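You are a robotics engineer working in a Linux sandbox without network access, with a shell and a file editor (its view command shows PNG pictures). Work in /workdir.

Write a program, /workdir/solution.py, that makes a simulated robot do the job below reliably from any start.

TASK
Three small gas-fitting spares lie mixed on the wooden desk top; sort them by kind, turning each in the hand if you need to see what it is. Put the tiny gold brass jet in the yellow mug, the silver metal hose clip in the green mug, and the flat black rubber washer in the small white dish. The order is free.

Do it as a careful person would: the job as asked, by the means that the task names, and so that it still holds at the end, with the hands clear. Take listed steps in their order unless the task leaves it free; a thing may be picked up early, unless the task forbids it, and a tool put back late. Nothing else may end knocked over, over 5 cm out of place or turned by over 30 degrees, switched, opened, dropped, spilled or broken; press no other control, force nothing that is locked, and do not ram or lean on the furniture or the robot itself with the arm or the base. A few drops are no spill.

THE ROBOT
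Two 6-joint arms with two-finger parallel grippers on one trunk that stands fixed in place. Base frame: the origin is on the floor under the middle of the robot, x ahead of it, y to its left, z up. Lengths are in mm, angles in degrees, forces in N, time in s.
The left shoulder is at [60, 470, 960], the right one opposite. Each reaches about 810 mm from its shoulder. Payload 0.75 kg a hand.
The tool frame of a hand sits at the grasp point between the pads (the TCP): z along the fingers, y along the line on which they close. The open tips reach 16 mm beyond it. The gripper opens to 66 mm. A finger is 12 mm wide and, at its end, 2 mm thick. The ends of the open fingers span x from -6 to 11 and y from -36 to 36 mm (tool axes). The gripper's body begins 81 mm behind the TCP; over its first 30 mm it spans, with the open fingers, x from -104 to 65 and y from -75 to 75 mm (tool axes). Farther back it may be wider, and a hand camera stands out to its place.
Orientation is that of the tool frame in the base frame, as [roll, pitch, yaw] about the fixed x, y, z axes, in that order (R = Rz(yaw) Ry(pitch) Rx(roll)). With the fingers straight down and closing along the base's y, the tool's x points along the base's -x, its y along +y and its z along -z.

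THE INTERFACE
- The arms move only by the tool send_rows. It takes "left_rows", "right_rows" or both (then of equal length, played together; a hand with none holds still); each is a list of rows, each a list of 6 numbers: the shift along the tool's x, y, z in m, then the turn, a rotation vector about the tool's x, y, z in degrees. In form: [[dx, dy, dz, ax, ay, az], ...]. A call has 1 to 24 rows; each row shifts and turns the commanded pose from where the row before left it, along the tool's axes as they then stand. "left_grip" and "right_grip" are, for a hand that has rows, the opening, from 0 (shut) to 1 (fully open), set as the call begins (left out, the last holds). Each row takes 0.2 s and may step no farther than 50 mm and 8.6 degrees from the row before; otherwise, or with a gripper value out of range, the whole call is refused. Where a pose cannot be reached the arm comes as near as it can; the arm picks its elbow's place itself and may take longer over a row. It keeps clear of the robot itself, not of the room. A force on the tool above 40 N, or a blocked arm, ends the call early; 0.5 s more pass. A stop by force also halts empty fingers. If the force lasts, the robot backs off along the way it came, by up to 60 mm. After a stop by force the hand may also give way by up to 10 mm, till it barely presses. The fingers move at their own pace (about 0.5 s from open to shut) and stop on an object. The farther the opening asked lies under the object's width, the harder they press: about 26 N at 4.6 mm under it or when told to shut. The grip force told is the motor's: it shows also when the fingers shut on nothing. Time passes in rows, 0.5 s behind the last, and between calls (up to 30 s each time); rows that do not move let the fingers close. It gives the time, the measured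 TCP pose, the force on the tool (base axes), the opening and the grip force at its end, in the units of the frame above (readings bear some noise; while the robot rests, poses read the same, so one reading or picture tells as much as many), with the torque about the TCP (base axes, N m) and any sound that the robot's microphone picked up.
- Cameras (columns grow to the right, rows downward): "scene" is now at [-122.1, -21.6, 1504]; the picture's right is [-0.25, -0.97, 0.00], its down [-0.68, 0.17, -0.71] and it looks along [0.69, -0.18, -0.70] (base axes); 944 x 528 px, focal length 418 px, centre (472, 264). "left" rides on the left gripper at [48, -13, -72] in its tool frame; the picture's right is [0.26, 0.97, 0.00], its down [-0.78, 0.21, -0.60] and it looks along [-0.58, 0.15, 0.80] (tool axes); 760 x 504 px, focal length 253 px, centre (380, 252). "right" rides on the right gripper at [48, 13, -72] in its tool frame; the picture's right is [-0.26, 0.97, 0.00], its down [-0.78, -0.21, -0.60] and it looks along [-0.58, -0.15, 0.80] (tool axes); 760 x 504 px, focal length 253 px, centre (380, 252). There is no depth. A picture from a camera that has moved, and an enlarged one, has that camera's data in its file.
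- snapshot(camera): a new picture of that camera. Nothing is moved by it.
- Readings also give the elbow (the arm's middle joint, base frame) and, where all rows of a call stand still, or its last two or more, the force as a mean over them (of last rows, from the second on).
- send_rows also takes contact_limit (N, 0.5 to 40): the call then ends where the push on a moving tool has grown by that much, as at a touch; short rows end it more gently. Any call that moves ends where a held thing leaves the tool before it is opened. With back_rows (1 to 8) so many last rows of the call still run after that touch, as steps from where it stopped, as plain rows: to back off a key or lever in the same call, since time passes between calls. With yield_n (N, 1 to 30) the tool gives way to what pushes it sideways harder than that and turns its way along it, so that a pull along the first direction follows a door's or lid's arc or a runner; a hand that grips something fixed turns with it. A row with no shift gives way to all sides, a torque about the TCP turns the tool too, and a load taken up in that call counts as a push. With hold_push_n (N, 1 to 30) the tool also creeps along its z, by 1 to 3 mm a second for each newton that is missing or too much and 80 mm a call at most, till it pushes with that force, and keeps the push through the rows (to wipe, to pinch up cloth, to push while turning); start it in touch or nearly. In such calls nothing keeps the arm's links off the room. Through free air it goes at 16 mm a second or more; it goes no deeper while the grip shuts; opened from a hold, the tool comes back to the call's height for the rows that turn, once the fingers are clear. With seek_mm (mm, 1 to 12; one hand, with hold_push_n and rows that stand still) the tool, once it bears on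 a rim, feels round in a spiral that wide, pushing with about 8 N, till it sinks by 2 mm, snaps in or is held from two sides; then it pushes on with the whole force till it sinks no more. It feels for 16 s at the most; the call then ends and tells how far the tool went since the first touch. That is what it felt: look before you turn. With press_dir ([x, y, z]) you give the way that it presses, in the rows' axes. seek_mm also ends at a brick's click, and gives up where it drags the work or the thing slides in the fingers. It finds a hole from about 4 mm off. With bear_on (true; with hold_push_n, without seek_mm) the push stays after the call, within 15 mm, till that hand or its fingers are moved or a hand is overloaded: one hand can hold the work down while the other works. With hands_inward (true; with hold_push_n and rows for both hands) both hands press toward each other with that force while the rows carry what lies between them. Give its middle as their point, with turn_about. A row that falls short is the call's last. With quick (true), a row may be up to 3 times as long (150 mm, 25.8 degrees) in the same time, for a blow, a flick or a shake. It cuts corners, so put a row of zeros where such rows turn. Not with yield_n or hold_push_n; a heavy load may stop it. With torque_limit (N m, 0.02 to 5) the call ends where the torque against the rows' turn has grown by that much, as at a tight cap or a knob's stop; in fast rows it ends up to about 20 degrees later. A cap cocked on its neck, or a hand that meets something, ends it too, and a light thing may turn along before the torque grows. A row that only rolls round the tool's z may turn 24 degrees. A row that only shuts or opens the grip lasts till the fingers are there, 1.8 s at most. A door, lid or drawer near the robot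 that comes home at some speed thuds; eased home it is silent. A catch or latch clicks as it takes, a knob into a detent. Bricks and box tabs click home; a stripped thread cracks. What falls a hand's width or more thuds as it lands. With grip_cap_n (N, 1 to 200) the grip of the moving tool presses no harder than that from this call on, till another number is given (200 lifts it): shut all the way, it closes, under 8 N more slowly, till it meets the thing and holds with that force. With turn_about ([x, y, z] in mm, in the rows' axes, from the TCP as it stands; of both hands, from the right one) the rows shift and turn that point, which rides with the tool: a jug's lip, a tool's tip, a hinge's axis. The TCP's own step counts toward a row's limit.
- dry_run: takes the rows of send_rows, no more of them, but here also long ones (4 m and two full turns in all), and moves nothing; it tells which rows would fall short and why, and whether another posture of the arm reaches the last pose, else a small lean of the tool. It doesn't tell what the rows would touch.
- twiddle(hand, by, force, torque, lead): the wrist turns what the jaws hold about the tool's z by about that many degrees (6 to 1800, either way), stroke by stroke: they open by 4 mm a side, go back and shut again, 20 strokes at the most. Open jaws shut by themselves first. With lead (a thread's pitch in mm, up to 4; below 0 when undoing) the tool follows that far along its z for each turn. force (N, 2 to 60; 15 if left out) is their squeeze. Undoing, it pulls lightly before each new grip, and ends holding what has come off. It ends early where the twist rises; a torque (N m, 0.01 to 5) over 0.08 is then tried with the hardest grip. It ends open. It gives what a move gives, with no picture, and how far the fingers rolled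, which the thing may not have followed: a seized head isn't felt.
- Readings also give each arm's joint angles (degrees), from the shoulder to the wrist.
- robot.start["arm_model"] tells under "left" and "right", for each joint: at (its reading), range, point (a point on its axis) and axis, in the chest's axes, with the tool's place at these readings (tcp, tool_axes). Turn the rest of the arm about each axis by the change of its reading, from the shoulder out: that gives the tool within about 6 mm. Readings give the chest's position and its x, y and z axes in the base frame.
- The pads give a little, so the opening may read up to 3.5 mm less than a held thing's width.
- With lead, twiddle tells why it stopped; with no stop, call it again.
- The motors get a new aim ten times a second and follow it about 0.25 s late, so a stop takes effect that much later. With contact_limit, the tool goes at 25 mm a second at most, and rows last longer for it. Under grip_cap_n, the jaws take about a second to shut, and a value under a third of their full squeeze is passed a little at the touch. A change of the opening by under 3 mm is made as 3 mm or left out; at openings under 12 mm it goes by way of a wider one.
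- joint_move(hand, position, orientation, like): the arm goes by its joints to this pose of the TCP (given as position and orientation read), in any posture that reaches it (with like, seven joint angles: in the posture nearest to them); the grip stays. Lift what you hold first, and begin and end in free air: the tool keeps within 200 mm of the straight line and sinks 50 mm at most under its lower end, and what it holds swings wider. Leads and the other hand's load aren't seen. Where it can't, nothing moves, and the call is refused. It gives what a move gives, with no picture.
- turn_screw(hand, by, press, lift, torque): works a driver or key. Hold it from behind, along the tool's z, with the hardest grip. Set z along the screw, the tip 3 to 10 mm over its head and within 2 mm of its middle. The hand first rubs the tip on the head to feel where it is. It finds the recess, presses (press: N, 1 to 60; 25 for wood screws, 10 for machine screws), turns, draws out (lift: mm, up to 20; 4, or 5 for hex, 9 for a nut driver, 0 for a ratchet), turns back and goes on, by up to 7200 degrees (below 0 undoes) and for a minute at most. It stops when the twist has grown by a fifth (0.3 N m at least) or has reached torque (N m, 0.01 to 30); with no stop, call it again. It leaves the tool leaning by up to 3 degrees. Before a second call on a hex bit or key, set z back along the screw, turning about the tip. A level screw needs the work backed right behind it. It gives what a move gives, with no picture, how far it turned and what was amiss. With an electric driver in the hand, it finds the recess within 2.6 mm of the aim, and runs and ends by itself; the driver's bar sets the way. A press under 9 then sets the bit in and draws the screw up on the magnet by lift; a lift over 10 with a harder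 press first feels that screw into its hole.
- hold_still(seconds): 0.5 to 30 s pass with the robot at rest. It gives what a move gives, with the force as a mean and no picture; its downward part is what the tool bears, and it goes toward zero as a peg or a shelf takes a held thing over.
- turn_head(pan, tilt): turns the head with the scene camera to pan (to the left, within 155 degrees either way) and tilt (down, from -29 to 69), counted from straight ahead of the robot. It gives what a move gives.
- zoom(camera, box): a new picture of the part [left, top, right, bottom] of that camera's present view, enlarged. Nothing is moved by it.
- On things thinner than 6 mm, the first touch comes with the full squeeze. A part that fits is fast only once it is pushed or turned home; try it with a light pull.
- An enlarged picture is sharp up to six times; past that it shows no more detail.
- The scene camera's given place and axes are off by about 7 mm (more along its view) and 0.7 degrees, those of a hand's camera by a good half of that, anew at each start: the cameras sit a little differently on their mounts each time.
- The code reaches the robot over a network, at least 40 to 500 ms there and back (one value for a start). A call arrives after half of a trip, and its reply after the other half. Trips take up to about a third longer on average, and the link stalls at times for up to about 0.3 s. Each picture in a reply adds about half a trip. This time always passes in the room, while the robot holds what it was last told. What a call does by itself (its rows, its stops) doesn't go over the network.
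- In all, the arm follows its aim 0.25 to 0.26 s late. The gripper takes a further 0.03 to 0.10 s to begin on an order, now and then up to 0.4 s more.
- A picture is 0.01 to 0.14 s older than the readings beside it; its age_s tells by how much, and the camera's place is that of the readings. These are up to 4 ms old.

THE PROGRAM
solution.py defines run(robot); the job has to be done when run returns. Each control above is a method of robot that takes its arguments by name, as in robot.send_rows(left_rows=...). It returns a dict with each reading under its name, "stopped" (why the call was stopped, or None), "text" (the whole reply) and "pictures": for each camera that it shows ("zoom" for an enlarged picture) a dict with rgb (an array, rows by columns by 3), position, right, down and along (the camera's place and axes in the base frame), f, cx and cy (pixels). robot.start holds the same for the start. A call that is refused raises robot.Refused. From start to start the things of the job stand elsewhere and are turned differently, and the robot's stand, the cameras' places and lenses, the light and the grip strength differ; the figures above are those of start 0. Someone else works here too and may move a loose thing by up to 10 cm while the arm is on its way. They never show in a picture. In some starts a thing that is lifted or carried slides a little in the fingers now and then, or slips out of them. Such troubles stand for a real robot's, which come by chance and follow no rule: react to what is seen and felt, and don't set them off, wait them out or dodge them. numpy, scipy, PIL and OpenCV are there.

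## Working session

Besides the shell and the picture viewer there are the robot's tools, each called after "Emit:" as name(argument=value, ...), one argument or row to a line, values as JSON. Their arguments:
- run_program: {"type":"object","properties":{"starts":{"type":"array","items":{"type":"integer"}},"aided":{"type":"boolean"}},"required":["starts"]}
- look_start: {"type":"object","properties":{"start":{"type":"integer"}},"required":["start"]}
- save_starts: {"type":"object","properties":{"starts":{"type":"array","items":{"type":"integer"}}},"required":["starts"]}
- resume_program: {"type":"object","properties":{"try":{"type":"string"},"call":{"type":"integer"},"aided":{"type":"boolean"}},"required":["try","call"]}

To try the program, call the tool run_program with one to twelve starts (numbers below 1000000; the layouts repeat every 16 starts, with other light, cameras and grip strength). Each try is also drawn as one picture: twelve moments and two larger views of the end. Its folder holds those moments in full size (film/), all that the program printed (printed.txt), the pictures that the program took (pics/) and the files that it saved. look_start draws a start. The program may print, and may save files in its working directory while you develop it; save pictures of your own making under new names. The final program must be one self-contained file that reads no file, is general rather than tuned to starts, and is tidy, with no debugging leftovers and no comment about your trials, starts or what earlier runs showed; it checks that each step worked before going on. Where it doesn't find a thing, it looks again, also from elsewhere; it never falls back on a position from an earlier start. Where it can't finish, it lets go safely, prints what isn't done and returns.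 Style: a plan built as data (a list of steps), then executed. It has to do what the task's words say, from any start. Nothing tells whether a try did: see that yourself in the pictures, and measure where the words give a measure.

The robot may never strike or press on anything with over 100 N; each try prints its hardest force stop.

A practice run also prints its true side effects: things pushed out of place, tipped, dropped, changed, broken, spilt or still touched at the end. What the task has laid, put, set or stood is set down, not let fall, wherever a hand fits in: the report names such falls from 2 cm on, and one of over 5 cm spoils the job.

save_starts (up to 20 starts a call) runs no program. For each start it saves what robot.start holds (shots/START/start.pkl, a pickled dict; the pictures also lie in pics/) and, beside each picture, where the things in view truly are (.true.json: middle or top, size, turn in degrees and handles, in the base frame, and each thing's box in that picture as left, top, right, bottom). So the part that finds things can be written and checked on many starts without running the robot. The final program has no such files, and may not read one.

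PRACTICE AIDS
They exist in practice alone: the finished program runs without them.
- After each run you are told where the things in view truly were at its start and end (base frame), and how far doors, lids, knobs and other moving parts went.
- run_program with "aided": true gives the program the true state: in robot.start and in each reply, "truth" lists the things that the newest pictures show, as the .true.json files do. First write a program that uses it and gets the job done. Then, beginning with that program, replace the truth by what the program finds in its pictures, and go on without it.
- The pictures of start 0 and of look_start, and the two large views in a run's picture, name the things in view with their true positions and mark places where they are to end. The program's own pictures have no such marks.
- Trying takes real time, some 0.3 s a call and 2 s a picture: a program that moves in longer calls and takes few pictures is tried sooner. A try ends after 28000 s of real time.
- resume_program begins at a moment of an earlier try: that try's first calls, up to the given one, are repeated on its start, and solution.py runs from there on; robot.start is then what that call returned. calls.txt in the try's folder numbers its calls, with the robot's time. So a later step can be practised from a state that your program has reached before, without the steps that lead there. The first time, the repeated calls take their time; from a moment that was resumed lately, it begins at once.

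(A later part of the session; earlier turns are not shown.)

```bash
cd /workdir; cat src/a_head.py src/e_desk.py
```

```text
"""Sort three gas-fitting spares: washer to the dish, jet to the yellow mug, clip to the green mug.

The head camera maps the desk. The hand cameras then measure each thing relative to the fingertips,
because the arm's own readings are too coarse for parts this small. Lengths are in mm, angles in degrees.
"""
from collections import namedtuple
from functools import partial
from itertools import product

import cv2
import numpy as np
from scipy.optimize import least_squares
from scipy.spatial.transform import Rotation, Slerp

# radius, height: outer size. edge: half the width over which its outline is compared.
# sure: the least match at which it counts as seen.
Thing = namedtuple('Thing', 'name radius height edge sure')
WASHER = Thing('rubber washer', 10.8, 3.0, 1.5, 0.6)
JET = Thing('brass jet', 7.0, 13.0, 2.0, 0.45)
CLIP = Thing('hose clip', 9.5, 8.0, 1.5, 0.47)
DISH = Thing('white dish', 46.2, 35.5, 2.0, 0.55)
YELLOW_MUG = Thing('yellow mug', 39.2, 95.0, 2.0, 0.42)
GREEN_MUG = Thing('green mug', 39.2, 95.0, 2.0, 0.42)
MUGS = (YELLOW_MUG, GREEN_MUG)
VESSELS = (DISH,) + MUGS
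HOMES = {WASHER: DISH, JET: YELLOW_MUG, CLIP: GREEN_MUG}

DESK_HEIGHT = 800.0
WORK_AREA = np.array([[330.0, -380.0], [740.0, 290.0]])
DISH_FLOOR = 5.5
RIM_WIDTH = 4.0
CLUTTER_HEIGHT = 32.0
CARRY_HEIGHT = 48.0    # fingertips at this height over the desk pass over the dish
SAFE_HEIGHT = 122.0    # fingertips at this height over the desk pass over the mugs
GREATEST_NUDGE = 14.0  # how far the hand may shift a vessel to get at a spare
DISH_PUSH = 26.0       # how far the dish may be pushed, once, to make room
ATTEMPTS = 9
# Heights and distances from the vessel's axis.
MUG_PROFILE = np.array([[2.5, 35.0], [12.0, 37.5], [95.0, 39.2]])
PROFILES = {DISH: np.array([[0.0, 28.0], [15.0, 38.0], [35.5, 46.2]]), YELLOW_MUG: MUG_PROFILE, GREEN_MUG: MUG_PROFILE}
HANDLE = np.array([[82, 50], [82, 57], [79, 63], [74, 68], [62, 72], [48, 72], [32, 66], [21, 59], [14, 50]], float)
UP = np.array([0.0, 0.0, 1.0])


class Setback(Exception):
    """A step did not work; the desk has to be looked at anew."""


class Stop(Setback):
    """The robot ended a move early."""


# ---------------------------------------------------------------- geometry

def unit(vectors):
    return vectors / (np.linalg.norm(vectors, axis=-1, keepdims=True) + 1e-9)


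def apart(a, b):
    """Horizontal distance between places."""
    return np.linalg.norm(np.asarray(a)[..., :2] - np.asarray(b)[..., :2], axis=-1)


def heading(azimuth):
    angle = np.radians(azimuth)
    return np.stack([np.cos(angle), np.sin(angle), np.zeros_like(angle)], -1)


def rotation(vector):
    return cv2.Rodrigues(np.radians(np.asarray(vector, float)))[0]


def rotation_vector(matrix):
    return Rotation.from_matrix(matrix).as_rotvec(degrees=True)


def grid(low, high, step, z):
    x, y = np.meshgrid(np.arange(low[0], high[0], step), np.arange(low[1], high[1], step), indexing='ij')
    return np.dstack([x, y, np.full_like(x, z)])


def ramp(values, low, high):
    return np.clip((values - low) / (high - low), 0, 1)


def maximise(score, start, spread, rounds=10, count=240):
    """Cross-entropy search. score rates a whole array of trials at once."""
    random = np.random.default_rng(0)
    mean = best = np.array(start, float)
    root = np.diag(spread)
    for _ in range(rounds):
        trials = mean + random.standard_normal((count, len(mean))) @ root
        trials[0] = best
        values = score(trials)
        elite = trials[np.argsort(-values)[:count // 8]]
        steps = elite - mean
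        root = np.linalg.cholesky(steps.T @ steps / len(steps) + 1e-8 * np.eye(len(mean))).T
        best, mean = elite[0], elite.mean(0)
    return best, float(values.max())


# ---------------------------------------------------------------- the desk as the head camera shows it

def find(view, thing, low, high, level, allowed=None, caution=0.0):
    """The thing's place on the desk between two corners, or None. Caution asks for a better match."""
    step = 5.0 if thing in VESSELS else thing.edge
    places = grid(low, high, step, level).reshape(-1, 3)
    sighting = search(view, thing, places[allowed(places)] if allowed else places, step)
    if sighting.match < thing.sure + caution:
        return None
    lookalike = find_near(view, WASHER, sighting.place, 9) if thing == CLIP else None
    if lookalike is not None:
        view.hide(cylinder(lookalike, WASHER.radius, WASHER.height), 1.5)
        return find(view, thing, low, high, level, allowed, caution)
    return sighting.place


def find_near(view, thing, place, span):
    return find(view, thing, place - span, place + span, place[2])


def outside(sideways, above):
    """Distance from an upright body, given the distances from its side and its top."""
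    return np.hypot(np.maximum(sideways, 0), np.maximum(above, 0)) + np.minimum(np.maximum(sideways, above), 0)


class Desk:
    """Where the things stand and where the wood is bare."""

    CELL = 3.0

    def __init__(self, view, level):
        self.level, self.places, self.handles, self.offset = level, {}, {}, np.zeros(3)
        self.cells = grid(*WORK_AREA, self.CELL, level)
        self.bare, self.painted, self.light = self.surface(view)
        self.behind = np.zeros_like(self.bare)
        self.add(view, [DISH], caution=0.15)
        self.add(view, MUGS)
        self.mask(view, 1.5)
        behind = view.sample(view.hidden.astype(np.float32), view.pixels(self.cells)) > 0
        self.behind = cv2.dilate(behind.astype(np.uint8), np.ones((3, 3), np.uint8)) > 0

    def shift(self, error):
        """Move the whole map, so that it agrees with what the arm at work has found."""
        self.cells, self.level, self.offset = self.cells + error, self.level + error[2], self.offset + error
        self.places = {thing: place + error for thing, place in self.places.items()}

    def line_up(self, view, spot):
        """Shift a hand picture so that it shows the vessel nearest to the spot as mapped; tells whether it could."""
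        for vessel in sorted(set(VESSELS) & set(self.places), key=lambda vessel: apart(self.places[vessel], spot)):
            place = find_near(view, vessel, self.places[vessel], 40)
            if place is not None:
                view.place = view.place + self.places[vessel] - place
                return True
        return False

    def update(self, view):
        """Take over the places of vessels that a new head picture shows elsewhere."""
        now = Desk(view, self.level)
        for vessel, place in now.places.items():
            if vessel not in self.places or apart(place, self.places[vessel]) > 8:
                self.add_place(vessel, place, now.handles.get(vessel))

    def surface(self, view):
        light, warm, gold = view.colours(1.5)
        maps = (woodiness(warm, gold), sum(mug_colour(mug, warm, gold) for mug in MUGS), light[..., 0].copy())
        wood, paint, red = (view.sample(image, view.pixels(self.cells)) for image in maps)
        return wood > 0.5, paint > 0.9, red

    def mask(self, view, margin):
        """Hide the vessels and their handles."""
        for vessel in set(VESSELS) & set(self.places):
            rings = [cylinder(self.places[vessel] + UP * height, radius, 0) for height, radius in PROFILES[vessel]]
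            view.hide(np.vstack(rings), margin)
        for mug, way in self.handles.items():
            view.hide(self.places[mug] + np.vstack([way * HANDLE[:, 1:] + UP * HANDLE[:, :1], UP * 50]), margin + 7)

    def add(self, view, things, doubts=(), caution=0.0, margin=1.5):
        """Look in a picture for those of these things whose place is not yet known."""
        for thing in [thing for thing in MATCHERS if thing in things and thing not in self.places]:
            if thing in HOMES:
                self.mask(view, margin)
            place = find(view, thing, *WORK_AREA, self.level, partial(self.possible, thing, doubts), caution)
            if place is not None:
                self.add_place(thing, place, handle_direction(view, thing, place) if thing in MUGS else None)

    def possible(self, thing, doubts, places):
        """Where might the thing be? A spare has wood round it, and is not where it was thrice sought in vain."""
        failed = np.reshape([place for spare, place in doubts if spare == thing], (-1, 3))
        taken = [place for place in failed if (apart(failed, place) < 10).sum() > 2] + list(self.places.values())
        wood = self.value_at(cv2.blur(cv2.erode(np.float32(self.bare | self.behind), None), (15, 15)), places)
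        return np.all([(wood > 0.25) | (thing in VESSELS)] + [apart(places, place) > 12 for place in taken], 0)

    def value_at(self, chart, points):
        index = np.clip(np.rint((points - self.cells[0, 0])[..., :2] / self.CELL), 0, np.array(chart.shape) - 1)
        return chart[index[..., 0].astype(int), index[..., 1].astype(int)]

    def add_place(self, thing, place, handle):
        self.places[thing] = place
        if handle is not None:
            self.handles[thing] = handle

    def changed_area(self, view):
        """How much wood has been laid bare or covered by a mug. What the arm covers in the picture tells nothing."""
        bare, painted, light = self.surface(view)
        kernel = np.ones((5, 5), np.uint8)
        was_bare, was_covered = (cv2.erode(mask.astype(np.uint8), kernel) > 0 for mask in (self.bare, ~self.bare))
        lit = light > np.median(self.light[self.bare]) - 0.6
        return ((was_covered & bare & lit) | (was_bare & painted)).sum() * self.CELL ** 2

    def shows_elsewhere(self, view, spare):
        self.mask(view, 1.5)
        place = find_near(view, spare, self.places[spare], 50)
        return place is not None and apart(place, self.places[spare]) > 8

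    def room(self, spare, for_hand=False):
        """Gives, for any points, how far bare wood extends round them once this spare is taken away.

        For the hand, the desk's edge is no limit, and the vessels are left to clearance, which knows their shape.
        """
        bare = self.bare | (self.behind & for_hand)
        if spare in self.places:
            bare[apart(self.cells, self.places[spare]) < 20] = True
        for thing in set(self.places) - {spare} - set(VESSELS if for_hand else ()):
            bare[apart(self.cells, self.places[thing]) < max(thing.radius, 12)] = False
        bare = cv2.medianBlur(bare.astype(np.uint8), 3)
        if for_hand:
            bare[np.cumsum(bare, 0) < 3] = 1
        room = cv2.distanceTransform(bare, cv2.DIST_L2, 5) - cv2.distanceTransform(1 - bare, cv2.DIST_L2, 5)
        return partial(self.value_at, room * self.CELL)

    def clearance(self, points, room=None, inside=None):
        """Least distance of these points from the vessels and, with room, from whatever else lies about."""
        height = points[..., 2] - self.level
        gaps = [outside(room(points), height - CLUTTER_HEIGHT)] if room else []
        for vessel in VESSELS:
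            if vessel in self.places:
                sideways = apart(points, self.places[vessel]) - vessel.radius
                if vessel == inside:
                    sideways = np.maximum(sideways, -RIM_WIDTH - sideways)
                else:
                    sideways += vessel.radius - np.interp(height, *PROFILES[vessel].T)
                gaps.append(outside(sideways, height - vessel.height))
        for mug, way in self.handles.items():
            gaps += [outside(apart(points, self.places[mug] + way * out) - 9, height - 86) for out in (52, 67)]
        return float(np.min(gaps)) if gaps else np.inf

    def track(self, start, goal, room):
        """Points of a way with one bend, such that whatever slips on it lands on bare wood."""
        bends = self.cells[::6, ::6].reshape(-1, 3)
        share = np.linspace(0, 1, 13)[1:, None, None]
        tracks = np.vstack([start + share * (bends - start), bends + share * (goal - bends)])
        steps = apart(tracks, np.vstack([0 * tracks[:1] + start, tracks[:-1]]))
        cost = steps * (1 + np.maximum(35 - room(tracks), 0) * (apart(tracks, goal) > 80) / 10)
        return tracks[:, np.argmin(cost.sum(0))]

    def route(self, arm, spare, start, end):
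        """Poses between two, each as low as the things in the way allow."""
        hand = np.vstack([hand_points(arm.gap), arm.load])
        points = self.track(start.tip, end.tip, self.room(spare))
        shares = np.cumsum(apart(points, np.vstack([start.tip, points[:-1]])) + 1e-3)
        swivel = (azimuth_of(end) - azimuth_of(start) + 180) % 360 - 180
        margin = np.minimum(18, self.clearance(placed(hand, start)) + 0.2 * shares - 1)
        path = []
        for point, share, least in zip(points, shares / shares[-1], margin):
            lean = lean_of(start) + share * (lean_of(end) - lean_of(start))
            for height in np.arange(CARRY_HEIGHT, SAFE_HEIGHT + 20, 6):
                pose = arm.pose_at(np.r_[point[:2], self.level + height], lean, azimuth_of(start) + share * swivel)
                if self.clearance(placed(hand, pose) + 8 * UP) > least:
                    break
            path.append(pose)
        path = [start] + path[:-1] + [end]
        heights = [max(pose.tip[2] for pose in path[max(index - 1, 0):index + 2]) for index in range(len(path))]
        return [arm.lifted(pose, height) for pose, height in zip(path, heights)] + [end]

    def way_to_push(self, vessel, distance):
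        """The direction that takes a vessel farthest from the other things and keeps it on bare wood."""
        ways = heading(np.arange(0, 360, 15.0))
        goals = self.places[vessel] + distance * ways
        gaps = [apart(goals, place) - thing.radius + 15 * (thing in MUGS)
                for thing, place in self.places.items() if thing != vessel]
        wood = self.value_at(self.bare | self.behind, goals[:, None] + (vessel.radius + 4) * ways)
        return ways[np.argmax(np.min(gaps, 0) + 60 * wood.mean(1))]

    def free_spot(self, arms, near, room):
        """A roomy place that all these arms reach."""
        spots = self.cells[::3, ::3].reshape(-1, 3)
        stretch = np.max([apart(spots, arm.shoulder) for arm in arms], 0)
        vessels = [place for thing, place in self.places.items() if thing in VESSELS]
        crowding = sum(np.maximum(130 - apart(spots, place), 0) for place in vessels)
        cost = np.maximum(stretch, 600) + 0.15 * apart(spots, near) + 4 * np.maximum(60 - room(spots), 0) + crowding
        return spots[np.argmin(cost)]
```

```bash
cd /workdir; cat src/f_job.py
```

```text
# ---------------------------------------------------------------- choosing how to take and to let go

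# The hand comes in along its fingers down to the knee's height, then straight down.
Grasp = namedtuple('Grasp', 'arm azimuth lean knee')
# gaps: the ranges of the gap between fingers that hold the spare. A washer on its rim is held by its faces.
Handling = namedtuple('Handling', 'opening gaps squeeze pace')
HANDLING = {WASHER: Handling(37.0, [(14, 24), (EMPTY_GAP, 3.5)], 8.0, 32.0),
            JET: Handling(30.0, [(5.5, 17)], FULL_SQUEEZE, 24.0),
            CLIP: Handling(39.0, [(12, 28)], FULL_SQUEEZE, 24.0)}
# above, depths: of the fingertips from the rim. lean: the least at which the hand camera shows the vessel well.
Release = namedtuple('Release', 'above depths clearance lean')
RELEASES = {DISH: Release(8, DISH.height - DISH_FLOOR - np.arange(2, 15, 3), 5, 10),
            **dict.fromkeys(MUGS, Release(14, np.arange(40, -21, -4), 6, 20))}


def retreat(grasp, height):
    return UP * height - np.tan(np.radians(grasp.lean)) * max(height - grasp.knee, 0) * heading(grasp.azimuth)


def grasp_pose(place, grasp, height):
    """The pose that holds a spare in the middle of the pads' lowest part, or one on the way down to it."""
    short = 5 * max(0.0, 1 - grasp.lean / 40)
    return Pose(place - short * heading(grasp.azimuth) + retreat(grasp, height), posture(grasp.azimuth, grasp.lean))


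def lean_into(arm, vessel, place):
    return arm.least_lean(place + UP * (vessel.height + 10))


def serves(arm, arms, vessel, place):
    """Can this arm get into the vessel, or at least as well as the other one?"""
    return lean_into(arm, vessel, place) <= max(40 if vessel == DISH else 52,
                                                min(lean_into(other, vessel, place) for other in arms))


def choose_grasp(desk, arms, spare, failed, nudge):
    """The roomiest easy way to take the spare, with a free view of it and unlike those that have failed, or None.

    The sides of the fingers may nudge a vessel by so much, but their ends must never come down on one.
    """
    place, vessel, room = desk.places[spare], HOMES[spare], desk.room(spare, for_hand=True)
    hand, options = hand_points(HANDLING[spare].opening), []
    ends = hand[:, 2] == TIP[2]
    for arm in arms:
        onward = 0.2 * lean_into(arm, vessel, desk.places[vessel])
        if not serves(arm, arms, vessel, desk.places[vessel]):
            onward += 16
        for swivel, lean, knee in product(range(-90, 91, 15), range(0, 44, 3), (60, 10)):
            grasp = Grasp(arm, arm.azimuth(place) + swivel, lean, knee)
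            poses = [grasp_pose(place, grasp, height) for height in (0, 18, 33, 62, 90, SAFE_HEIGHT)]
            if all(arm.reaches(pose) for pose in poses):
                points = np.array([placed(hand, pose) for pose in poses])
                clearance = desk.clearance(points, room)
                sight = desk.clearance(np.linspace(place, [placed(arm.lens.place, pose) for pose in poses[1:]], 12)[2:])
                repeats = sum(old.arm is arm and abs(old.azimuth - grasp.azimuth) < 10 for old in failed)
                strain = 0.4 * abs(lean - 8) + max(lean - 26, 0) + 0.08 * abs(swivel) + 0.05 * (60 - knee)
                cramp = 2.5 * max(16 - clearance, 0) + 2.5 * max(2 - clearance, 0) + 3 * max(10 - sight, 0)
                if clearance > -nudge and sight > -2 and desk.clearance(points[2:, ends]) > 4:
                    options.append((strain + cramp + onward + 10 * repeats, grasp))
    return min(options, key=lambda option: option[0])[1] if options else None


def choose_release(desk, arm, vessel):
    """Poses over the vessel's mouth and as deep inside it as the opening fingers fit."""
    place, release = desk.places[vessel], RELEASES[vessel]
    hand, options = np.vstack([hand_points(arm.gap + 7), arm.load]), []
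    for swivel, more_lean, ahead in product((-20, 0, 20), range(0, 21, 5), range(-21, 16, 3)):
        azimuth = arm.azimuth(place) + swivel
        lean = arm.least_lean(place + UP * (vessel.height + 10), azimuth, release.lean) + more_lean
        turn, mouth = posture(azimuth, lean), place + UP * vessel.height + ahead * heading(azimuth)
        inward = turn[:, 2] / -turn[2, 2] if vessel in MUGS else -UP
        for depth in release.depths:
            poses = [Pose(mouth + inward * way, turn) for way in np.linspace(min(-release.above, depth), depth, 4)]
            clearance = desk.clearance(np.array([placed(hand, pose) for pose in poses]), inside=vessel)
            if clearance > release.clearance:
                break
        astray = apart(placed(arm.load, poses[-1]).mean(0), place)
        cost = (5 * max(release.clearance + 1 - clearance, 0) - depth + 0.4 * astray + 3 * max(astray - 14, 0)
                + 0.05 * abs(swivel) + 0.1 * lean + 100 * (not all(map(arm.reaches, poses))))
        options.append((cost, poses[0], poses[-1]))
    return min(options, key=lambda option: option[0])[1:]


# ---------------------------------------------------------------- the job

class Sorter:
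    def __init__(self, robot):
        self.robot = robot
        self.arms = [Arm(robot, side) for side in ('left', 'right')]
        self.head = self.desk = self.grasp = self.held = self.entry = self.deepest = None
        self.sorted, self.over_mouth, self.doubts, self.tries = set(), set(), [], []
        self.leeway = 1.0    # grows with each failed try at the same place
        self.dish_home = None    # where the dish stood, if it had to be pushed aside

    def head_view(self, low=WORK_AREA[0], high=WORK_AREA[1], height=70):
        if self.head is None:
            sight = np.r_[WORK_AREA.mean(0), DESK_HEIGHT] - self.robot.start['pictures']['scene']['position']
            self.robot.turn_head(pan=float(np.degrees(np.arctan2(sight[1], sight[0]))),
                                 tilt=float(np.degrees(np.arcsin(-unit(sight)[2]))))
            self.head = View(self.robot.snapshot(camera='scene')['pictures']['scene'])
        corners = block([low[0], high[0]], [low[1], high[1]], [DESK_HEIGHT, DESK_HEIGHT + height])
        return zoom_on(self.robot, 'scene', self.head.pixels(corners), self.head.hidden.shape[::-1])

    def desk_view(self):
        """A new head picture, lined up with the map."""
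        view = self.head_view()
        view.place = view.place + self.desk.offset
        return view

    def watch_desk(self, spare=None):
        """Someone else may move things while the hand is on its way."""
        view = self.desk_view()
        if self.desk.changed_area(view) > 500 * self.leeway or (spare and self.desk.shows_elsewhere(view, spare)):
            raise Setback('something on the desk was moved')

    def way_up(self):
        """Poses from where the working hand is, back along the way it came down, to just over the dish's height."""
        tip, turn = self.grasp.arm.pose
        height = tip[2] - self.desk.level
        foot = tip - retreat(self.grasp, height)
        return [Pose(foot + retreat(self.grasp, max(stage, height)), turn) for stage in (10, 40)]

    def withdraw(self):
        if self.grasp and self.grasp.arm.pose.tip[2] < self.desk.level + 30:
            self.grasp.arm.follow(self.way_up(), 12)
        for arm in self.arms:
            arm.rise_to(DESK_HEIGHT + SAFE_HEIGHT + 15)
            arm.park()

    def survey(self, wanted):
        """Map the desk. What is wanted and not seen at once is sought in closer pictures."""
        view = self.head_view()
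        self.desk = Desk(view, DESK_HEIGHT)
        self.desk.add(view, HOMES, self.doubts, caution=0.1)
        for low in grid(WORK_AREA[0], WORK_AREA[1] - 100, 210, 0).reshape(-1, 3):
            if any(thing not in self.desk.places for thing in wanted):
                self.desk.add(self.head_view(low - 15, low + 235, 15), wanted, self.doubts)
        self.sorted -= set(self.desk.places)

    def hover(self, spot):
        """Point the nearer hand at this spot from high up, with the other one out of its way."""
        near, far = sorted(self.arms, key=lambda arm: apart(arm.shoulder, spot))
        turns = [posture(near.azimuth(spot), lean) for lean in range(10, 60, 3)]
        poses = [Pose(spot + turn[:, 2] / turn[2, 2] * (SAFE_HEIGHT + 25), turn) for turn in turns]
        far.park()
        near.move(next(filter(near.reaches, poses), poses[-1]), opening=Arm.OPENING)
        return near

    def sweep(self, wanted):
        """Seek with the hand cameras, which see behind the vessels too."""
        for spot in block([620, 470], [170, 30, -110, -250], [DESK_HEIGHT]):
            if any(thing not in self.desk.places for thing in wanted):
                view = self.hover(spot).look()
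                margin = 6 if self.desk.line_up(view, spot) else 20
                self.desk.add(view, wanted, self.doubts, caution=0.1, margin=margin)

    def fell_home(self, spare):
        """Has a spare that is gone from the desk slipped into its own vessel? Only the dish can be seen into."""
        if HOMES[spare] != DISH or DISH not in self.desk.places:
            return spare in self.over_mouth
        place = self.desk.places[DISH]
        view = self.hover(place).look(cylinder(place, DISH.radius + 30, DISH.height))
        place = find_near(view, DISH, place, 35)
        return place is not None and find_near(view, spare, place + UP * DISH_FLOOR, 24) is not None

    def push_dish(self, shift):
        """The shut fingers draw the dish along from inside."""
        place = self.desk.places[DISH]
        arm = self.hover(place)
        for height, span in ((DISH.height + 25, 45), (20, 25)):
            place = find_near(arm.look(), DISH, place, span)
            if place is None:
                raise Setback('the hand camera does not show the dish')
            arm.move(arm.pose_at(place + UP * height, 10), 20, opening=0)
        for way in (shift + (DISH.radius - 12) * unit(shift), shift):
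            arm.move(arm.pose_at(place + UP * 20 + way, 10), 8)
        arm.rise_to(DESK_HEIGHT + SAFE_HEIGHT)

    def locate(self, spare):
        """Find the spare and its vessel, and choose how to take it."""
        wanted = [HOMES[spare], spare]
        self.survey(wanted)
        if spare not in self.desk.places and self.fell_home(spare):
            self.sorted.add(spare)
            return
        self.sweep(wanted)
        self.withdraw()
        for thing in wanted:
            if thing not in self.desk.places:
                raise Setback(f'the {thing.name} is not to be seen')
        place = self.desk.places[spare]
        self.doubts.append((spare, place))
        failed = [grasp for spot, grasp in self.tries if apart(spot, place) < 8]
        may_push = (self.dish_home is None and DISH in self.desk.places
                    and apart(place, self.desk.places[DISH]) < DISH.radius + 35)
        self.grasp = choose_grasp(self.desk, self.arms, spare, failed, -2 if may_push else GREATEST_NUDGE)
        if self.grasp is None:
            if may_push:
                self.dish_home = self.desk.places[DISH]
                self.push_dish(DISH_PUSH * self.desk.way_to_push(DISH, DISH_PUSH))
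            raise Setback('the hand had no room to take it')
        self.tries.append((place, self.grasp))
        self.leeway = min(1 + len(failed) / 2, 2)

    def aim(self, place, height):
        grasp = self.grasp
        while grasp.lean < 46 and not grasp.arm.reaches(grasp_pose(place, grasp, height)):
            grasp = grasp._replace(lean=grasp.lean + 1)
        return grasp_pose(place, grasp, height)

    def sight_spare(self, spare, place, span):
        view = self.grasp.arm.look(cylinder(place, max(span, 10) + 1.5 * spare.radius, spare.height))
        place = find_near(view, spare, place, span)
        if place is None:
            raise Setback('the hand camera does not show it')
        return place

    def approach(self, spare):
        """Come down on the spare by stages, correcting the aim and the hand's slant from a picture at each."""
        arm, surveyed = self.grasp.arm, self.desk.places[spare]
        arm.move(self.aim(surveyed, SAFE_HEIGHT + 5), opening=HANDLING[spare].opening)
        place, middle = self.sight_spare(spare, surveyed, 45 * self.leeway), UP * spare.height / 2
        self.watch_desk(spare)
        for height in (SAFE_HEIGHT - 12, 62, 38, 18):
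            arm.settle(self.aim(place, height), 5, 15)
            place = self.sight_spare(spare, place, 7 + 0.12 * height)
            place = arm.triangulate(place + middle, DESK_HEIGHT + middle[2]) - middle
            self.watch_desk()
        self.doubts.pop()
        self.desk.shift(place - surveyed)

    def land(self, spare):
        """Stand the fingertips on the desk on either side of the spare."""
        arm, place = self.grasp.arm, self.desk.places[spare].copy()
        slack = 1.8 if spare == WASHER else 2.5
        for height in (10, 5, 5, 5, 5):
            above = self.aim(place, height)
            arm.settle(above, 1.5, 8)
            surface = arm.touch_down(above, place[2], press=3)
            if surface > place[2] + 14:
                raise Setback('something is in the way')
            place[2] = surface
            if self.desk.clearance(np.linspace(place, placed(arm.lens.place, arm.pose), 12)[2:]) > 8:
                place = self.sight_spare(spare, place, 9)
            error = (self.aim(place, 0).tip - arm.pose.tip) @ rotation([0, 0, self.grasp.azimuth])
            if abs(error[0]) < slack and abs(error[1]) < 3.5:
                self.desk.shift(place - self.desk.places[spare])
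                return
            arm.glide([Pose(arm.pose.tip + 6 * UP, above.turn)], 5)
        raise Setback('the fingers could not be set round it')

    def grip(self, spare):
        self.watch_desk()
        arm = self.grasp.arm
        middle = (self.desk.places[spare] - arm.pose.tip) @ arm.pose.turn * [1, 0, 1]
        arm.open_to(0)
        if not any(least < arm.gap < most for least, most in HANDLING[spare].gaps):
            if arm.gap > EMPTY_GAP:
                arm.open_to(HANDLING[spare].opening)
            raise Setback('the fingers did not close on it')
        if HANDLING[spare].squeeze < FULL_SQUEEZE:
            arm.open_to(0, HANDLING[spare].squeeze)
        self.held = spare
        self.over_mouth.discard(spare)
        arm.load = TIP + middle + cylinder(np.zeros(3), spare.radius + 1, spare.height) @ arm.pose.turn

    def travel(self, spare, end):
        arm, path = self.grasp.arm, self.way_up()
        try:
            arm.follow(path + self.desk.route(arm, spare, path[-1], end), HANDLING[spare].pace)
        finally:
            self.over_mouth.discard(spare)
            if apart(arm.pose.tip, self.desk.places[HOMES[spare]]) < HOMES[spare].radius + 10:
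                self.over_mouth.add(spare)

    def set_aside(self, spare, arms):
        """Hold the spare over a free spot that these arms reach."""
        arm = self.grasp.arm
        spot = self.desk.free_spot(arms, arm.pose.tip, self.desk.room(spare))
        self.travel(spare, arm.pose_at(spot + 14 * UP, self.grasp.lean))

    def set_down(self, spare, arms):
        arm = self.grasp.arm
        self.set_aside(spare, arms)
        arm.touch_down(arm.pose, self.desk.level)
        arm.open_to(HANDLING[spare].opening)

    def sight_vessel(self, vessel):
        """Measure the vessel from the hand; gives how far its rim lies from where it was thought to, or None."""
        expected, view = self.desk.places[vessel], self.grasp.arm.look()
        place = find(view, vessel, expected - 115, expected + 115, expected[2], caution=-0.25)
        fit = None if place is None else measure(view, vessel, place)
        if fit is None or fit.match < vessel.sure:
            return None
        return fit.place + (fit.axis - UP) * vessel.height - expected

    def carry(self, spare):
        """Bring the spare over its vessel, or to the other arm if only that one reaches the vessel."""
        arm, vessel, desk = self.grasp.arm, HOMES[spare], self.desk
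        for height in (6, 6, 25, 45):
            desk.update(self.desk_view())
            if not serves(arm, self.arms, vessel, desk.places[vessel]):
                self.set_down(spare, self.arms)
                raise Setback('it was put down for the other hand')
            self.entry, self.deepest = choose_release(desk, arm, vessel)
            self.travel(spare, Pose(self.entry.tip + height * UP, self.entry.turn))
            error = self.sight_vessel(vessel)
            if error is None:
                self.set_aside(spare, [arm])
            elif np.linalg.norm(error) > 25:
                desk.add_place(vessel, desk.places[vessel] + error * [1, 1, 0], desk.handles.get(vessel))
            else:
                desk.shift(error)
                self.entry, self.deepest = (Pose(pose.tip + error, pose.turn) for pose in (self.entry, self.deepest))
                return
        raise Setback(f'the {vessel.name} is not where it was')

    def put(self, spare):
        """Lower the spare into its vessel and let go."""
        arm = self.grasp.arm
        arm.settle(self.entry, 3)
        error = self.sight_vessel(HOMES[spare])
        if error is not None and np.linalg.norm(error[:2]) > 12:
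            raise Setback(f'the {HOMES[spare].name} was moved')
        arm.move(Pose(self.deepest.tip + 7 * unit(self.entry.tip - self.deepest.tip), self.deepest.turn), 8)
        arm.glide([self.deepest], 4)
        arm.open_to(arm.gap + 9)
        arm.move(self.entry, 10)

    def confirm(self, spare):
        """The washer has to show in the dish; what went into a mug has to be gone from the fingers."""
        arm, vessel = self.grasp.arm, HOMES[spare]
        if vessel == DISH:
            self.sight_spare(spare, self.desk.places[vessel] + UP * DISH_FLOOR, 30)
        else:
            arm.open_to(0)
            if arm.gap > 1.5:
                arm.open_to(HANDLING[spare].opening)
                raise Setback('it stuck to the fingers')
        self.sorted.add(spare)

    def free_hands(self, _):
        """Put down whatever is still held after a setback."""
        for arm in self.arms:
            if arm.load is not None:
                self.set_down(self.held, [arm])
        self.withdraw()

    def inspect(self, _):
        """With the hands clear, no spare that counts as sorted may show on the desk."""
        self.free_hands(None)
        self.survey([])

    def tidy(self, _):
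        """Once all is sorted, a dish that was pushed aside goes back to its place."""
        if self.dish_home is not None and DISH in self.desk.places and len(self.sorted) == len(HOMES):
            shift = self.dish_home - self.desk.places[DISH]
            if 6 < np.linalg.norm(shift) < 2 * DISH_PUSH:
                self.push_dish(shift)
                raise Setback('the dish was pushed back and needs another look')


Step = namedtuple('Step', 'action spare')
ACTIONS = (Sorter.free_hands, Sorter.locate, Sorter.approach, Sorter.land, Sorter.grip,
           Sorter.carry, Sorter.put, Sorter.confirm)
PLAN = [Step(action, spare) for spare in HOMES for action in ACTIONS]
PLAN += [Step(Sorter.inspect, None), Step(Sorter.tidy, None)]


def execute(sorter, plan):
    """One pass through the plan; tells whether all went well. A setback puts off the rest of that spare's steps."""
    waiting = set()
    for action, spare in plan:
        if spare in sorter.sorted or spare in waiting:
            continue
        try:
            action(sorter, spare)
        except (Setback, sorter.robot.Refused, ValueError) as trouble:
            print(f'{spare.name if spare else "last look"}: {trouble}')
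            waiting.add(spare)
    return not waiting and len(sorter.sorted) == len(HOMES)


def run(robot):
    sorter = Sorter(robot)
    for _ in range(ATTEMPTS):
        if execute(sorter, PLAN):
            break
    for spare, vessel in HOMES.items():
        print(f'{"Done" if spare in sorter.sorted else "NOT DONE"}: {spare.name} into the {vessel.name}')
```

```bash
cd /workdir; cat src/b_vision.py src/c_hand.py
```

```text
# ---------------------------------------------------------------- seeing

def wood_tint(rgb):
    """The wood's red-green and green-blue differences. Under any colour cast it is the brownest large area."""
    red, green, blue = cv2.split(np.log(cv2.blur(rgb, (5, 5))[::4, ::4] + 8))
    warm, gold = red - green, green - blue
    brown = 0.55 * warm + 0.83 * gold
    brown[(np.abs(0.83 * warm - 0.55 * gold + 0.03) > 0.12) | (brown > 0.85)] = -1
    wood = brown > np.percentile(brown, 96) - 0.17
    return np.median(warm[wood]), np.median(gold[wood])


class View:
    """A picture with its camera. Samples that fall outside it or on the fingers are NaN."""

    def __init__(self, picture):
        self.place = np.array(picture['position'], float)
        self.axes = np.array([picture['right'], picture['down'], picture['along']], float)
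        self.focal = float(picture['f'])
        self.centre = np.array([picture['cx'], picture['cy']], float) - 0.5
        self.rgb = np.asarray(picture['rgb'], np.float32)[..., :3]
        self.hidden = np.zeros(self.rgb.shape[:2], np.uint8)
        self.wood_tint = wood_tint(self.rgb)

    def pixels(self, points):
        local = (points - self.place) @ self.axes.T
        depth = np.maximum(local[..., 2:], 1e-3)
        return np.clip(local[..., :2] / depth * self.focal + self.centre, -2e4, 2e4)

    def scale(self, points):
        """Pixels per mm at these points."""
        return self.focal / np.maximum((points - self.place) @ self.axes[2], 20)

    def hide(self, points, margin):
        hull = cv2.convexHull(self.pixels(points).astype(np.int32))
        cv2.fillConvexPoly(self.hidden, hull, 1)
        cv2.polylines(self.hidden, [hull], True, 1, max(1, int(2 * margin * self.scale(points[0]))))

    def colours(self, blur):
        """Log colours, with their red-green and green-blue differences counted from those of the wood."""
        light = np.log(cv2.GaussianBlur(self.rgb, (0, 0), max(blur, 0.5)) + 8)
        light[self.hidden > 0] = np.nan
        red, green, blue = cv2.split(light)
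        return light, red - green - float(self.wood_tint[0]), green - blue - float(self.wood_tint[1])

    def sample(self, image, pixels):
        flat = pixels.reshape(len(pixels), -1, 2).astype(np.float32)
        values = cv2.remap(image, flat, None, cv2.INTER_LINEAR, borderValue=(np.nan,) * 4)
        return values.reshape(pixels.shape[:-1] + image.shape[2:])

    def outline(self, curves):
        """Pixels of curves that run anticlockwise as seen, and the outward direction at each."""
        pixels = self.pixels(curves).astype(np.float32)
        return pixels, unit(np.gradient(pixels, axis=1)[..., ::-1] * np.float32([-1, 1]))

    def across(self, image, curves, offsets):
        """For each offset, samples that far outside the curves."""
        pixels, outward = self.outline(curves)
        outward *= self.scale(curves)[..., None]
        return [self.sample(image, pixels + np.float32(offset) * outward) for offset in offsets]


def woodiness(warm, gold):
    return ramp(warm, -0.12, -0.06) * ramp(warm, 0.5, 0.35) * ramp(gold, -0.22, -0.14) * ramp(gold, 0.45, 0.3)


def mug_colour(mug, warm, gold):
    chroma = gold - warm
    green = ramp(-warm - 0.3 * chroma, -0.05, 0.05)
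    return ramp(chroma, 0.1, 0.45) * (green if mug == GREEN_MUG else 1 - green)


def seen_mean(values, least=0.6):
    """Mean over what is in view; it counts for less where under this share is."""
    seen = np.isfinite(values)
    return np.where(seen, values, 0).sum(1) / np.maximum(seen.sum(1), least * values.shape[1])


def cylinder(place, radius, height):
    ring = place + radius * heading(np.arange(0, 360, 15.0))
    return np.vstack([ring, ring + UP * height])


def around(view, poses, radius, angle, height):
    """Points round upright things. A pose is the foot's middle and two tilts; angle 0 faces the camera."""
    foot = poses[:, None, :3]
    tilt = np.radians(poses[:, None, 3:5])
    axis = unit(np.concatenate([tilt, np.ones_like(tilt[..., :1])], -1))
    side = unit(np.cross(axis, view.place - foot))
    front = np.cross(side, axis)
    parts = (radius * np.cos(angle), radius * np.sin(angle), height + 0 * angle)
    return foot + sum(part[..., None] * way for part, way in zip(parts, (front, side, axis)))


def circle(count):
    return (np.arange(count) + 0.5) * 2 * np.pi / count


def rim_steps(view, vessel, blue, poses, edge):
    """A glazed rim holds more blue than the wood or paint outside it."""
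    rim = around(view, poses, vessel.radius, circle(40), vessel.height)
    inner, outer = view.across(blue, rim, (-edge, edge))
    return np.tanh((inner - outer) / 0.4)


def match_mug(view, mug, edge, scale):
    light, warm, gold = view.colours(0.35 * edge * scale)
    colour, blue = mug_colour(mug, warm, gold), np.log(np.exp(light[..., 2]) + 33)
    arc, rise = np.linspace(-0.9, 0.9, 12), np.linspace(12, mug.height - 8, 10)

    def wall(poses, angle, height):
        return around(view, poses, np.interp(height, *MUG_PROFILE.T), angle, height)

    def score(poses):
        limb = np.arccos(np.minimum(mug.radius / apart(poses, view.place), 0.9))[:, None]
        steps = []
        for angle, height in ((limb * arc, MUG_PROFILE[0, 0]), (limb + 0 * rise, rise), (-limb + 0 * rise, rise[::-1])):
            inner, outer = view.across(colour, wall(poses, angle, height), (-edge, edge))
            steps.append(np.tanh((inner - outer) / 0.5))
        rim, sides = seen_mean(rim_steps(view, mug, blue, poses, edge)), seen_mean(np.hstack(steps), 0.5)
        outline = np.sqrt(np.maximum(rim, 0) * np.maximum(sides, 0))
        body = wall(poses, limb * np.tile([-0.7, 0, 0.7], len(rise)), np.repeat(rise, 3))
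        return outline * ramp(seen_mean(view.sample(colour, view.pixels(body)), 0.3), 0.1, 0.7)
    return score


def match_dish(view, dish, edge, scale):
    light, warm, gold = view.colours(0.35 * edge * scale)
    blue = light[..., 2].copy()
    white = ramp(warm, -0.05, -0.11) * ramp(warm, -0.4, -0.3) * ramp(gold, 0.1, -0.05)
    paint = sum(mug_colour(mug, warm, gold) for mug in MUGS)

    def score(poses):
        inside = view.pixels(around(view, poses, dish.radius * np.tile([0.4, 0.8], 12), circle(24), dish.height))
        below = view.pixels(around(view, poses, dish.radius, np.linspace(-0.8, 0.8, 7), dish.height / 3))
        return (seen_mean(rim_steps(view, dish, blue, poses, edge))
                * ramp(seen_mean(view.sample(white, inside), 0.4), 0.2, 0.8)
                * ramp(seen_mean(view.sample(paint, below), 0.1), 0.8, 0.5))
    return score


def match_washer(view, washer, edge, scale):
    red = view.colours(0.35 * edge * scale)[0][..., 0].copy()
    angle, usual = circle(36), np.nanmedian(red[::8, ::8])
    height = np.where(np.cos(angle) > 0.1, 0, washer.height)

    def lying(poses):
        inner, outer = view.across(red, around(view, poses, washer.radius, angle, height), (-edge, edge))
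        face = view.sample(red, view.pixels(around(view, poses, 8.0, circle(8), washer.height)))
        hole = view.sample(red, view.pixels(poses[:, None, :3] + UP * washer.height / 2))
        outline = seen_mean(np.tanh((outer - inner) / 0.7), 0.75)
        black = ramp(seen_mean(outer, 0.01) - seen_mean(face, 0.01), 0.5, 0.95)
        return outline * black * (0.5 + 0.5 * ramp(seen_mean(hole - face), 0.0, 0.3))

    def ring(middle, radius, across, up):
        spokes = np.cos(circle(10))[:, None] * across + np.sin(circle(10))[:, None] * up
        return view.sample(red, view.pixels(middle + radius * spokes))

    def standing(poses):
        """After a fall it may stand on its rim, facing any way."""
        middle = poses[:, None, :3] + UP * washer.radius
        side = unit(np.cross(middle - view.place, UP))
        beyond = ring(middle, 1.35 * washer.radius, side, unit(np.cross(side, middle - view.place)))
        ends = view.sample(red, view.pixels(middle + np.outer([-8, 8], UP))).max(1, keepdims=True)
        values = seen_mean(ramp(beyond - ends, 0.3, 0.6) * ramp(beyond - usual, -1.1, -0.6), 0.8) ** 4
        likely = values > 0.2
        if likely.any():
            ground = seen_mean(beyond[likely], 0.01)[:, None]
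            faces = [np.hstack([ring(middle[likely], radius, way, UP) for radius in (6.3, 9.5)])
                     for way in heading(np.arange(0, 180, 12.0))]
            values[likely] *= np.max([seen_mean(np.tanh((ground - face) / 0.6), 0.8) for face in faces], 0) ** 3
        return np.where(likely, 0.85 * values, 0)

    return lambda poses: np.maximum(lying(poses), standing(poses))


def match_jet(view, jet, edge, scale):
    """A lone patch of brass on the wood; yellow plastic is told from it by being brighter than its ground."""
    light, warm, gold = view.colours(0.35 * edge * scale)
    brass = ramp(gold, 0.1, 0.45) * ramp(warm, -0.3, -0.15)
    wood, red = woodiness(warm, gold), light[..., 0].copy()
    spokes = np.stack([np.cos(circle(16)), np.sin(circle(16))], -1)

    def score(poses):
        middle = poses[:, None, :3] + UP * 0.41 * jet.height
        pixel, size = view.pixels(middle), view.scale(middle)[..., None] * jet.radius

        def ring(image, part):
            return view.sample(image, pixel + spokes * size * part)

        body = sum(seen_mean(ring(brass, part)) for part in (0.25, 0.55, 0.8, 1.05)) / 4
        alone = ramp(np.nan_to_num(ring(brass, 1.8), nan=0.6).mean(1), 0.6, 0.15)
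        dull = ramp(seen_mean(ring(red, 0.7), 0.01) - np.nan_to_num(ring(red, 2.4)).max(1), 0.3, 0.0)
        return body * alone * dull * ramp(seen_mean(ring(wood, 2.4), 0.3), 0.15, 0.55)
    return score


def match_clip(view, clip, edge, scale):
    """Polished metal takes any colour, so only the direction of its edges is compared."""
    light, warm, gold = view.colours(0.25 * scale)
    down, right = np.gradient(light * scale, axis=(0, 1))
    tensor = np.dstack([part.sum(-1) for part in (right ** 2 - down ** 2, 2 * right * down, right ** 2 + down ** 2)])
    tensor = cv2.GaussianBlur(tensor, (0, 0), max(0.4 * edge * scale, 0.4))
    grain = tensor[..., :2] / (tensor[..., 2:] + 0.07 ** 2)
    plain_wood = woodiness(warm, gold) * ramp(np.linalg.norm(grain, axis=-1), 0.8, 0.4)

    def agreement(poses, angle, height):
        pixels, outward = view.outline(around(view, poses, clip.radius, angle, height))
        x, y = outward[..., 0], outward[..., 1]
        return (view.sample(grain, pixels) * np.stack([x * x - y * y, 2 * x * y], -1)).sum(-1)

    def score(poses):
        rim, foot = agreement(poses, circle(24), clip.height), agreement(poses, np.linspace(-1.2, 1.2, 9), 0)
        ring = 0.8 * seen_mean(np.minimum(rim, 3 * rim - 0.4), 0.85) + 0.2 * seen_mean(foot)
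        beyond = view.pixels(around(view, poses, 2.2 * clip.radius, circle(12), 3.0))
        return ring * ramp(seen_mean(view.sample(plain_wood, beyond), 0.3), 0.1, 0.5)
    return score


MATCHERS = {DISH: match_dish, YELLOW_MUG: match_mug, GREEN_MUG: match_mug,
            WASHER: match_washer, JET: match_jet, CLIP: match_clip}
Sighting = namedtuple('Sighting', 'place axis match')


def matcher(view, thing, near, edge):
    """A function that rates poses of the thing; a wider edge forgives more."""
    return MATCHERS[thing](view, thing, edge, float(view.scale(near)))


def search(view, thing, places, step):
    """The best match for a thing that stands on or between these places, which lie a step apart."""
    pixels = view.pixels(places + UP * thing.height / 2)
    size = view.scale(places)[:, None] * thing.radius
    places = places[((pixels > -size) & (pixels < view.hidden.shape[::-1] + size) & (size > 5)).all(1)]
    if not len(places):
        return Sighting(None, UP, 0.0)
    near = np.median(places, 0)
    coarse, fine = matcher(view, thing, near, max(step, thing.edge)), matcher(view, thing, near, thing.edge)
    poses = np.hstack([places, np.zeros((len(places), 2))])
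    values = np.hstack([coarse(poses[first:first + 4000]) for first in range(0, len(poses), 4000)])
    found = []
    for _ in range(4):
        start = poses[np.argmax(values)]
        values[apart(poses, start) < thing.radius] = -1
        shift, match = maximise(lambda shifts: fine(start + np.pad(shifts, ((0, 0), (0, 3)))),
                                [0, 0], [step, step], rounds=5, count=64)
        found.append(Sighting(start[:3] + [*shift, 0], UP, match))
    return max(found, key=lambda sighting: sighting.match)


def measure(view, thing, place, tilt=4.0):
    """Fit distance and tilt as well, from the thing's known size and shape."""
    ray = unit(place - view.place)
    pose, size = np.r_[place, 0, 0], thing.radius / 40
    for edge, spread in ((2.0, 1.0), (0.6, 0.3)):
        score = matcher(view, thing, place, thing.edge * edge)

        def poses(trials):
            return pose + trials[:, :5] + trials[:, 5:] * np.r_[ray, 0, 0]

        def rate(trials):
            trial = poses(trials)
            return score(trial) - 0.01 * (trial[:, 3:] ** 2).sum(1) / tilt ** 2

        best, _ = maximise(rate, np.zeros(6), spread * np.array([3 * size] * 3 + [tilt / 2] * 2 + [10]), rounds=14)
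        pose = poses(best[None])[0]
    match = float(matcher(view, thing, place, thing.edge)(pose[None])[0])
    return Sighting(pose[:3], unit(np.r_[np.radians(pose[3:]), 1]), match)


def handle_direction(view, mug, place):
    """The way in which the handle points, judged by its colour beside the body and its edges in front of it."""
    ways, scale = heading(np.arange(0, 360, 6.0)), view.scale(place)
    body = np.zeros(view.hidden.shape, np.float32)
    rims = np.vstack([place + ways * (radius + 1) + UP * height for height, radius in MUG_PROFILE])
    cv2.fillConvexPoly(body, cv2.convexHull(view.pixels(rims).astype(np.int32)), 1)
    light, warm, gold = view.colours(0.7)
    colour = np.nan_to_num(mug_colour(mug, warm, gold))
    wall = cv2.erode(((colour > 0.5) * body).astype(np.uint8), np.ones((int(3 * scale) | 1,) * 2, np.uint8))
    edges = ramp(np.nan_to_num(np.abs(np.gradient(light[..., 1], axis=1))) * scale, 0.04, 0.12) * wall
    loops = place + ways[:, None] * HANDLE[:, 1:] + UP * HANDLE[:, :1]
    beside = view.sample((colour - 0.3) * (1 - body), view.pixels(loops))
    flanks = [view.sample(cv2.dilate(edges, np.ones((3, 3))), view.pixels(loops + np.cross(ways, UP)[:, None] * side))
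              for side in (-6.5, 6.5)]
    facing = ways @ (view.place - place) > 0
    return ways[np.argmax(np.nansum(beside + facing[:, None] * (sum(flanks) / 2 - 0.15), 1))]


# ---------------------------------------------------------------- the hand's shape (tool frame)

TIP = np.array([7.0, 0.0, 16.0])    # between the fingers' lower corners; the hand is steered by this point
WRIST = np.array([0.0, 0.0, -200.0])
EMPTY_GAP = 0.6
FULL_SQUEEZE = 200.0
FINGER = np.array([[0.0, 20.0, 45.0, 70.0],         # distance from the end
                   [7.0, 11.7, 18.5, 31.0],         # x on the camera's side
                   [-2.6, -9.2, -22.0, -36.0],      # x on the other side
                   [0.0, 1.6, 3.0, 3.0],            # y of the inner face, beyond half the gap
                   [1.9, 9.2, 19.5, 30.0]])         # y of the outer face


def finger(gap, sign, lengths):
    """Corners of a finger's cross-sections at these distances from its end: inner pair first, then outer."""
    front, back, inner, outer = (np.interp(lengths, FINGER[0], line) for line in FINGER[1:])
    x = np.stack([front, back, front, back], -1)
    y = gap / 2 + np.stack([inner, inner, outer, outer], -1)
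    return np.stack([x, sign * y, TIP[2] - np.asarray(lengths)[:, None] + 0 * x], -1)


def block(xs, ys, zs):
    return np.stack(np.meshgrid(xs, ys, zs), -1).reshape(-1, 3).astype(float)


def hand_points(gap):
    """Points on the fingers, their rail, the camera and the mount behind."""
    fingers = [finger(gap, sign, np.arange(0, 86, 6)).reshape(-1, 3) for sign in (-1, 1)]
    return np.vstack(fingers + [block([-33, 0, 30], np.linspace(-75, 75, 11), [-74, -104]),
                                block([39, 67], [-27, 0, 27], [-64, -92]),
                                block([-125, -92, -60], [-25, 0, 25], [-99, -144])])


def camera_error(view, tcp, turn, gap):
    """How far the hand camera sits from where it is said to, by the outline of the dark fingertips."""
    red = view.colours(0.15 * view.scale(tcp))[0][..., 0].copy()
    share = np.linspace(0.1, 0.9, 8)[:, None]
    lines = []
    for sign in (-1, 1):
        sections = finger(gap, sign, np.linspace(0, 16, 8))
        end = sections[0, 0] + share * (sections[0, 1] - sections[0, 0])
        lines += [(tcp + line @ turn.T)[::sign] for line in (sections[::-1, 2], end, sections[:, 1])]
    ray = unit(tcp - view.place)
    error, match = np.zeros(3), 0.0
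    for edge, spread in ((3.0, 3.0), (1.2, 1.2), (0.4, 0.5)):
        def shifts(trials):
            return error + trials[:, :3] + trials[:, 3:] * ray

        def score(trials):
            pairs = [view.across(red, line - shifts(trials)[:, None], (-edge, edge)) for line in lines]
            return seen_mean(np.hstack([np.tanh((outer - inner) / 0.6) for inner, outer in pairs]), 1.0)

        best, match = maximise(score, np.zeros(4), [spread] * 4, rounds=8)
        error = shifts(best[None])[0]
    return turn.T @ error, match
```

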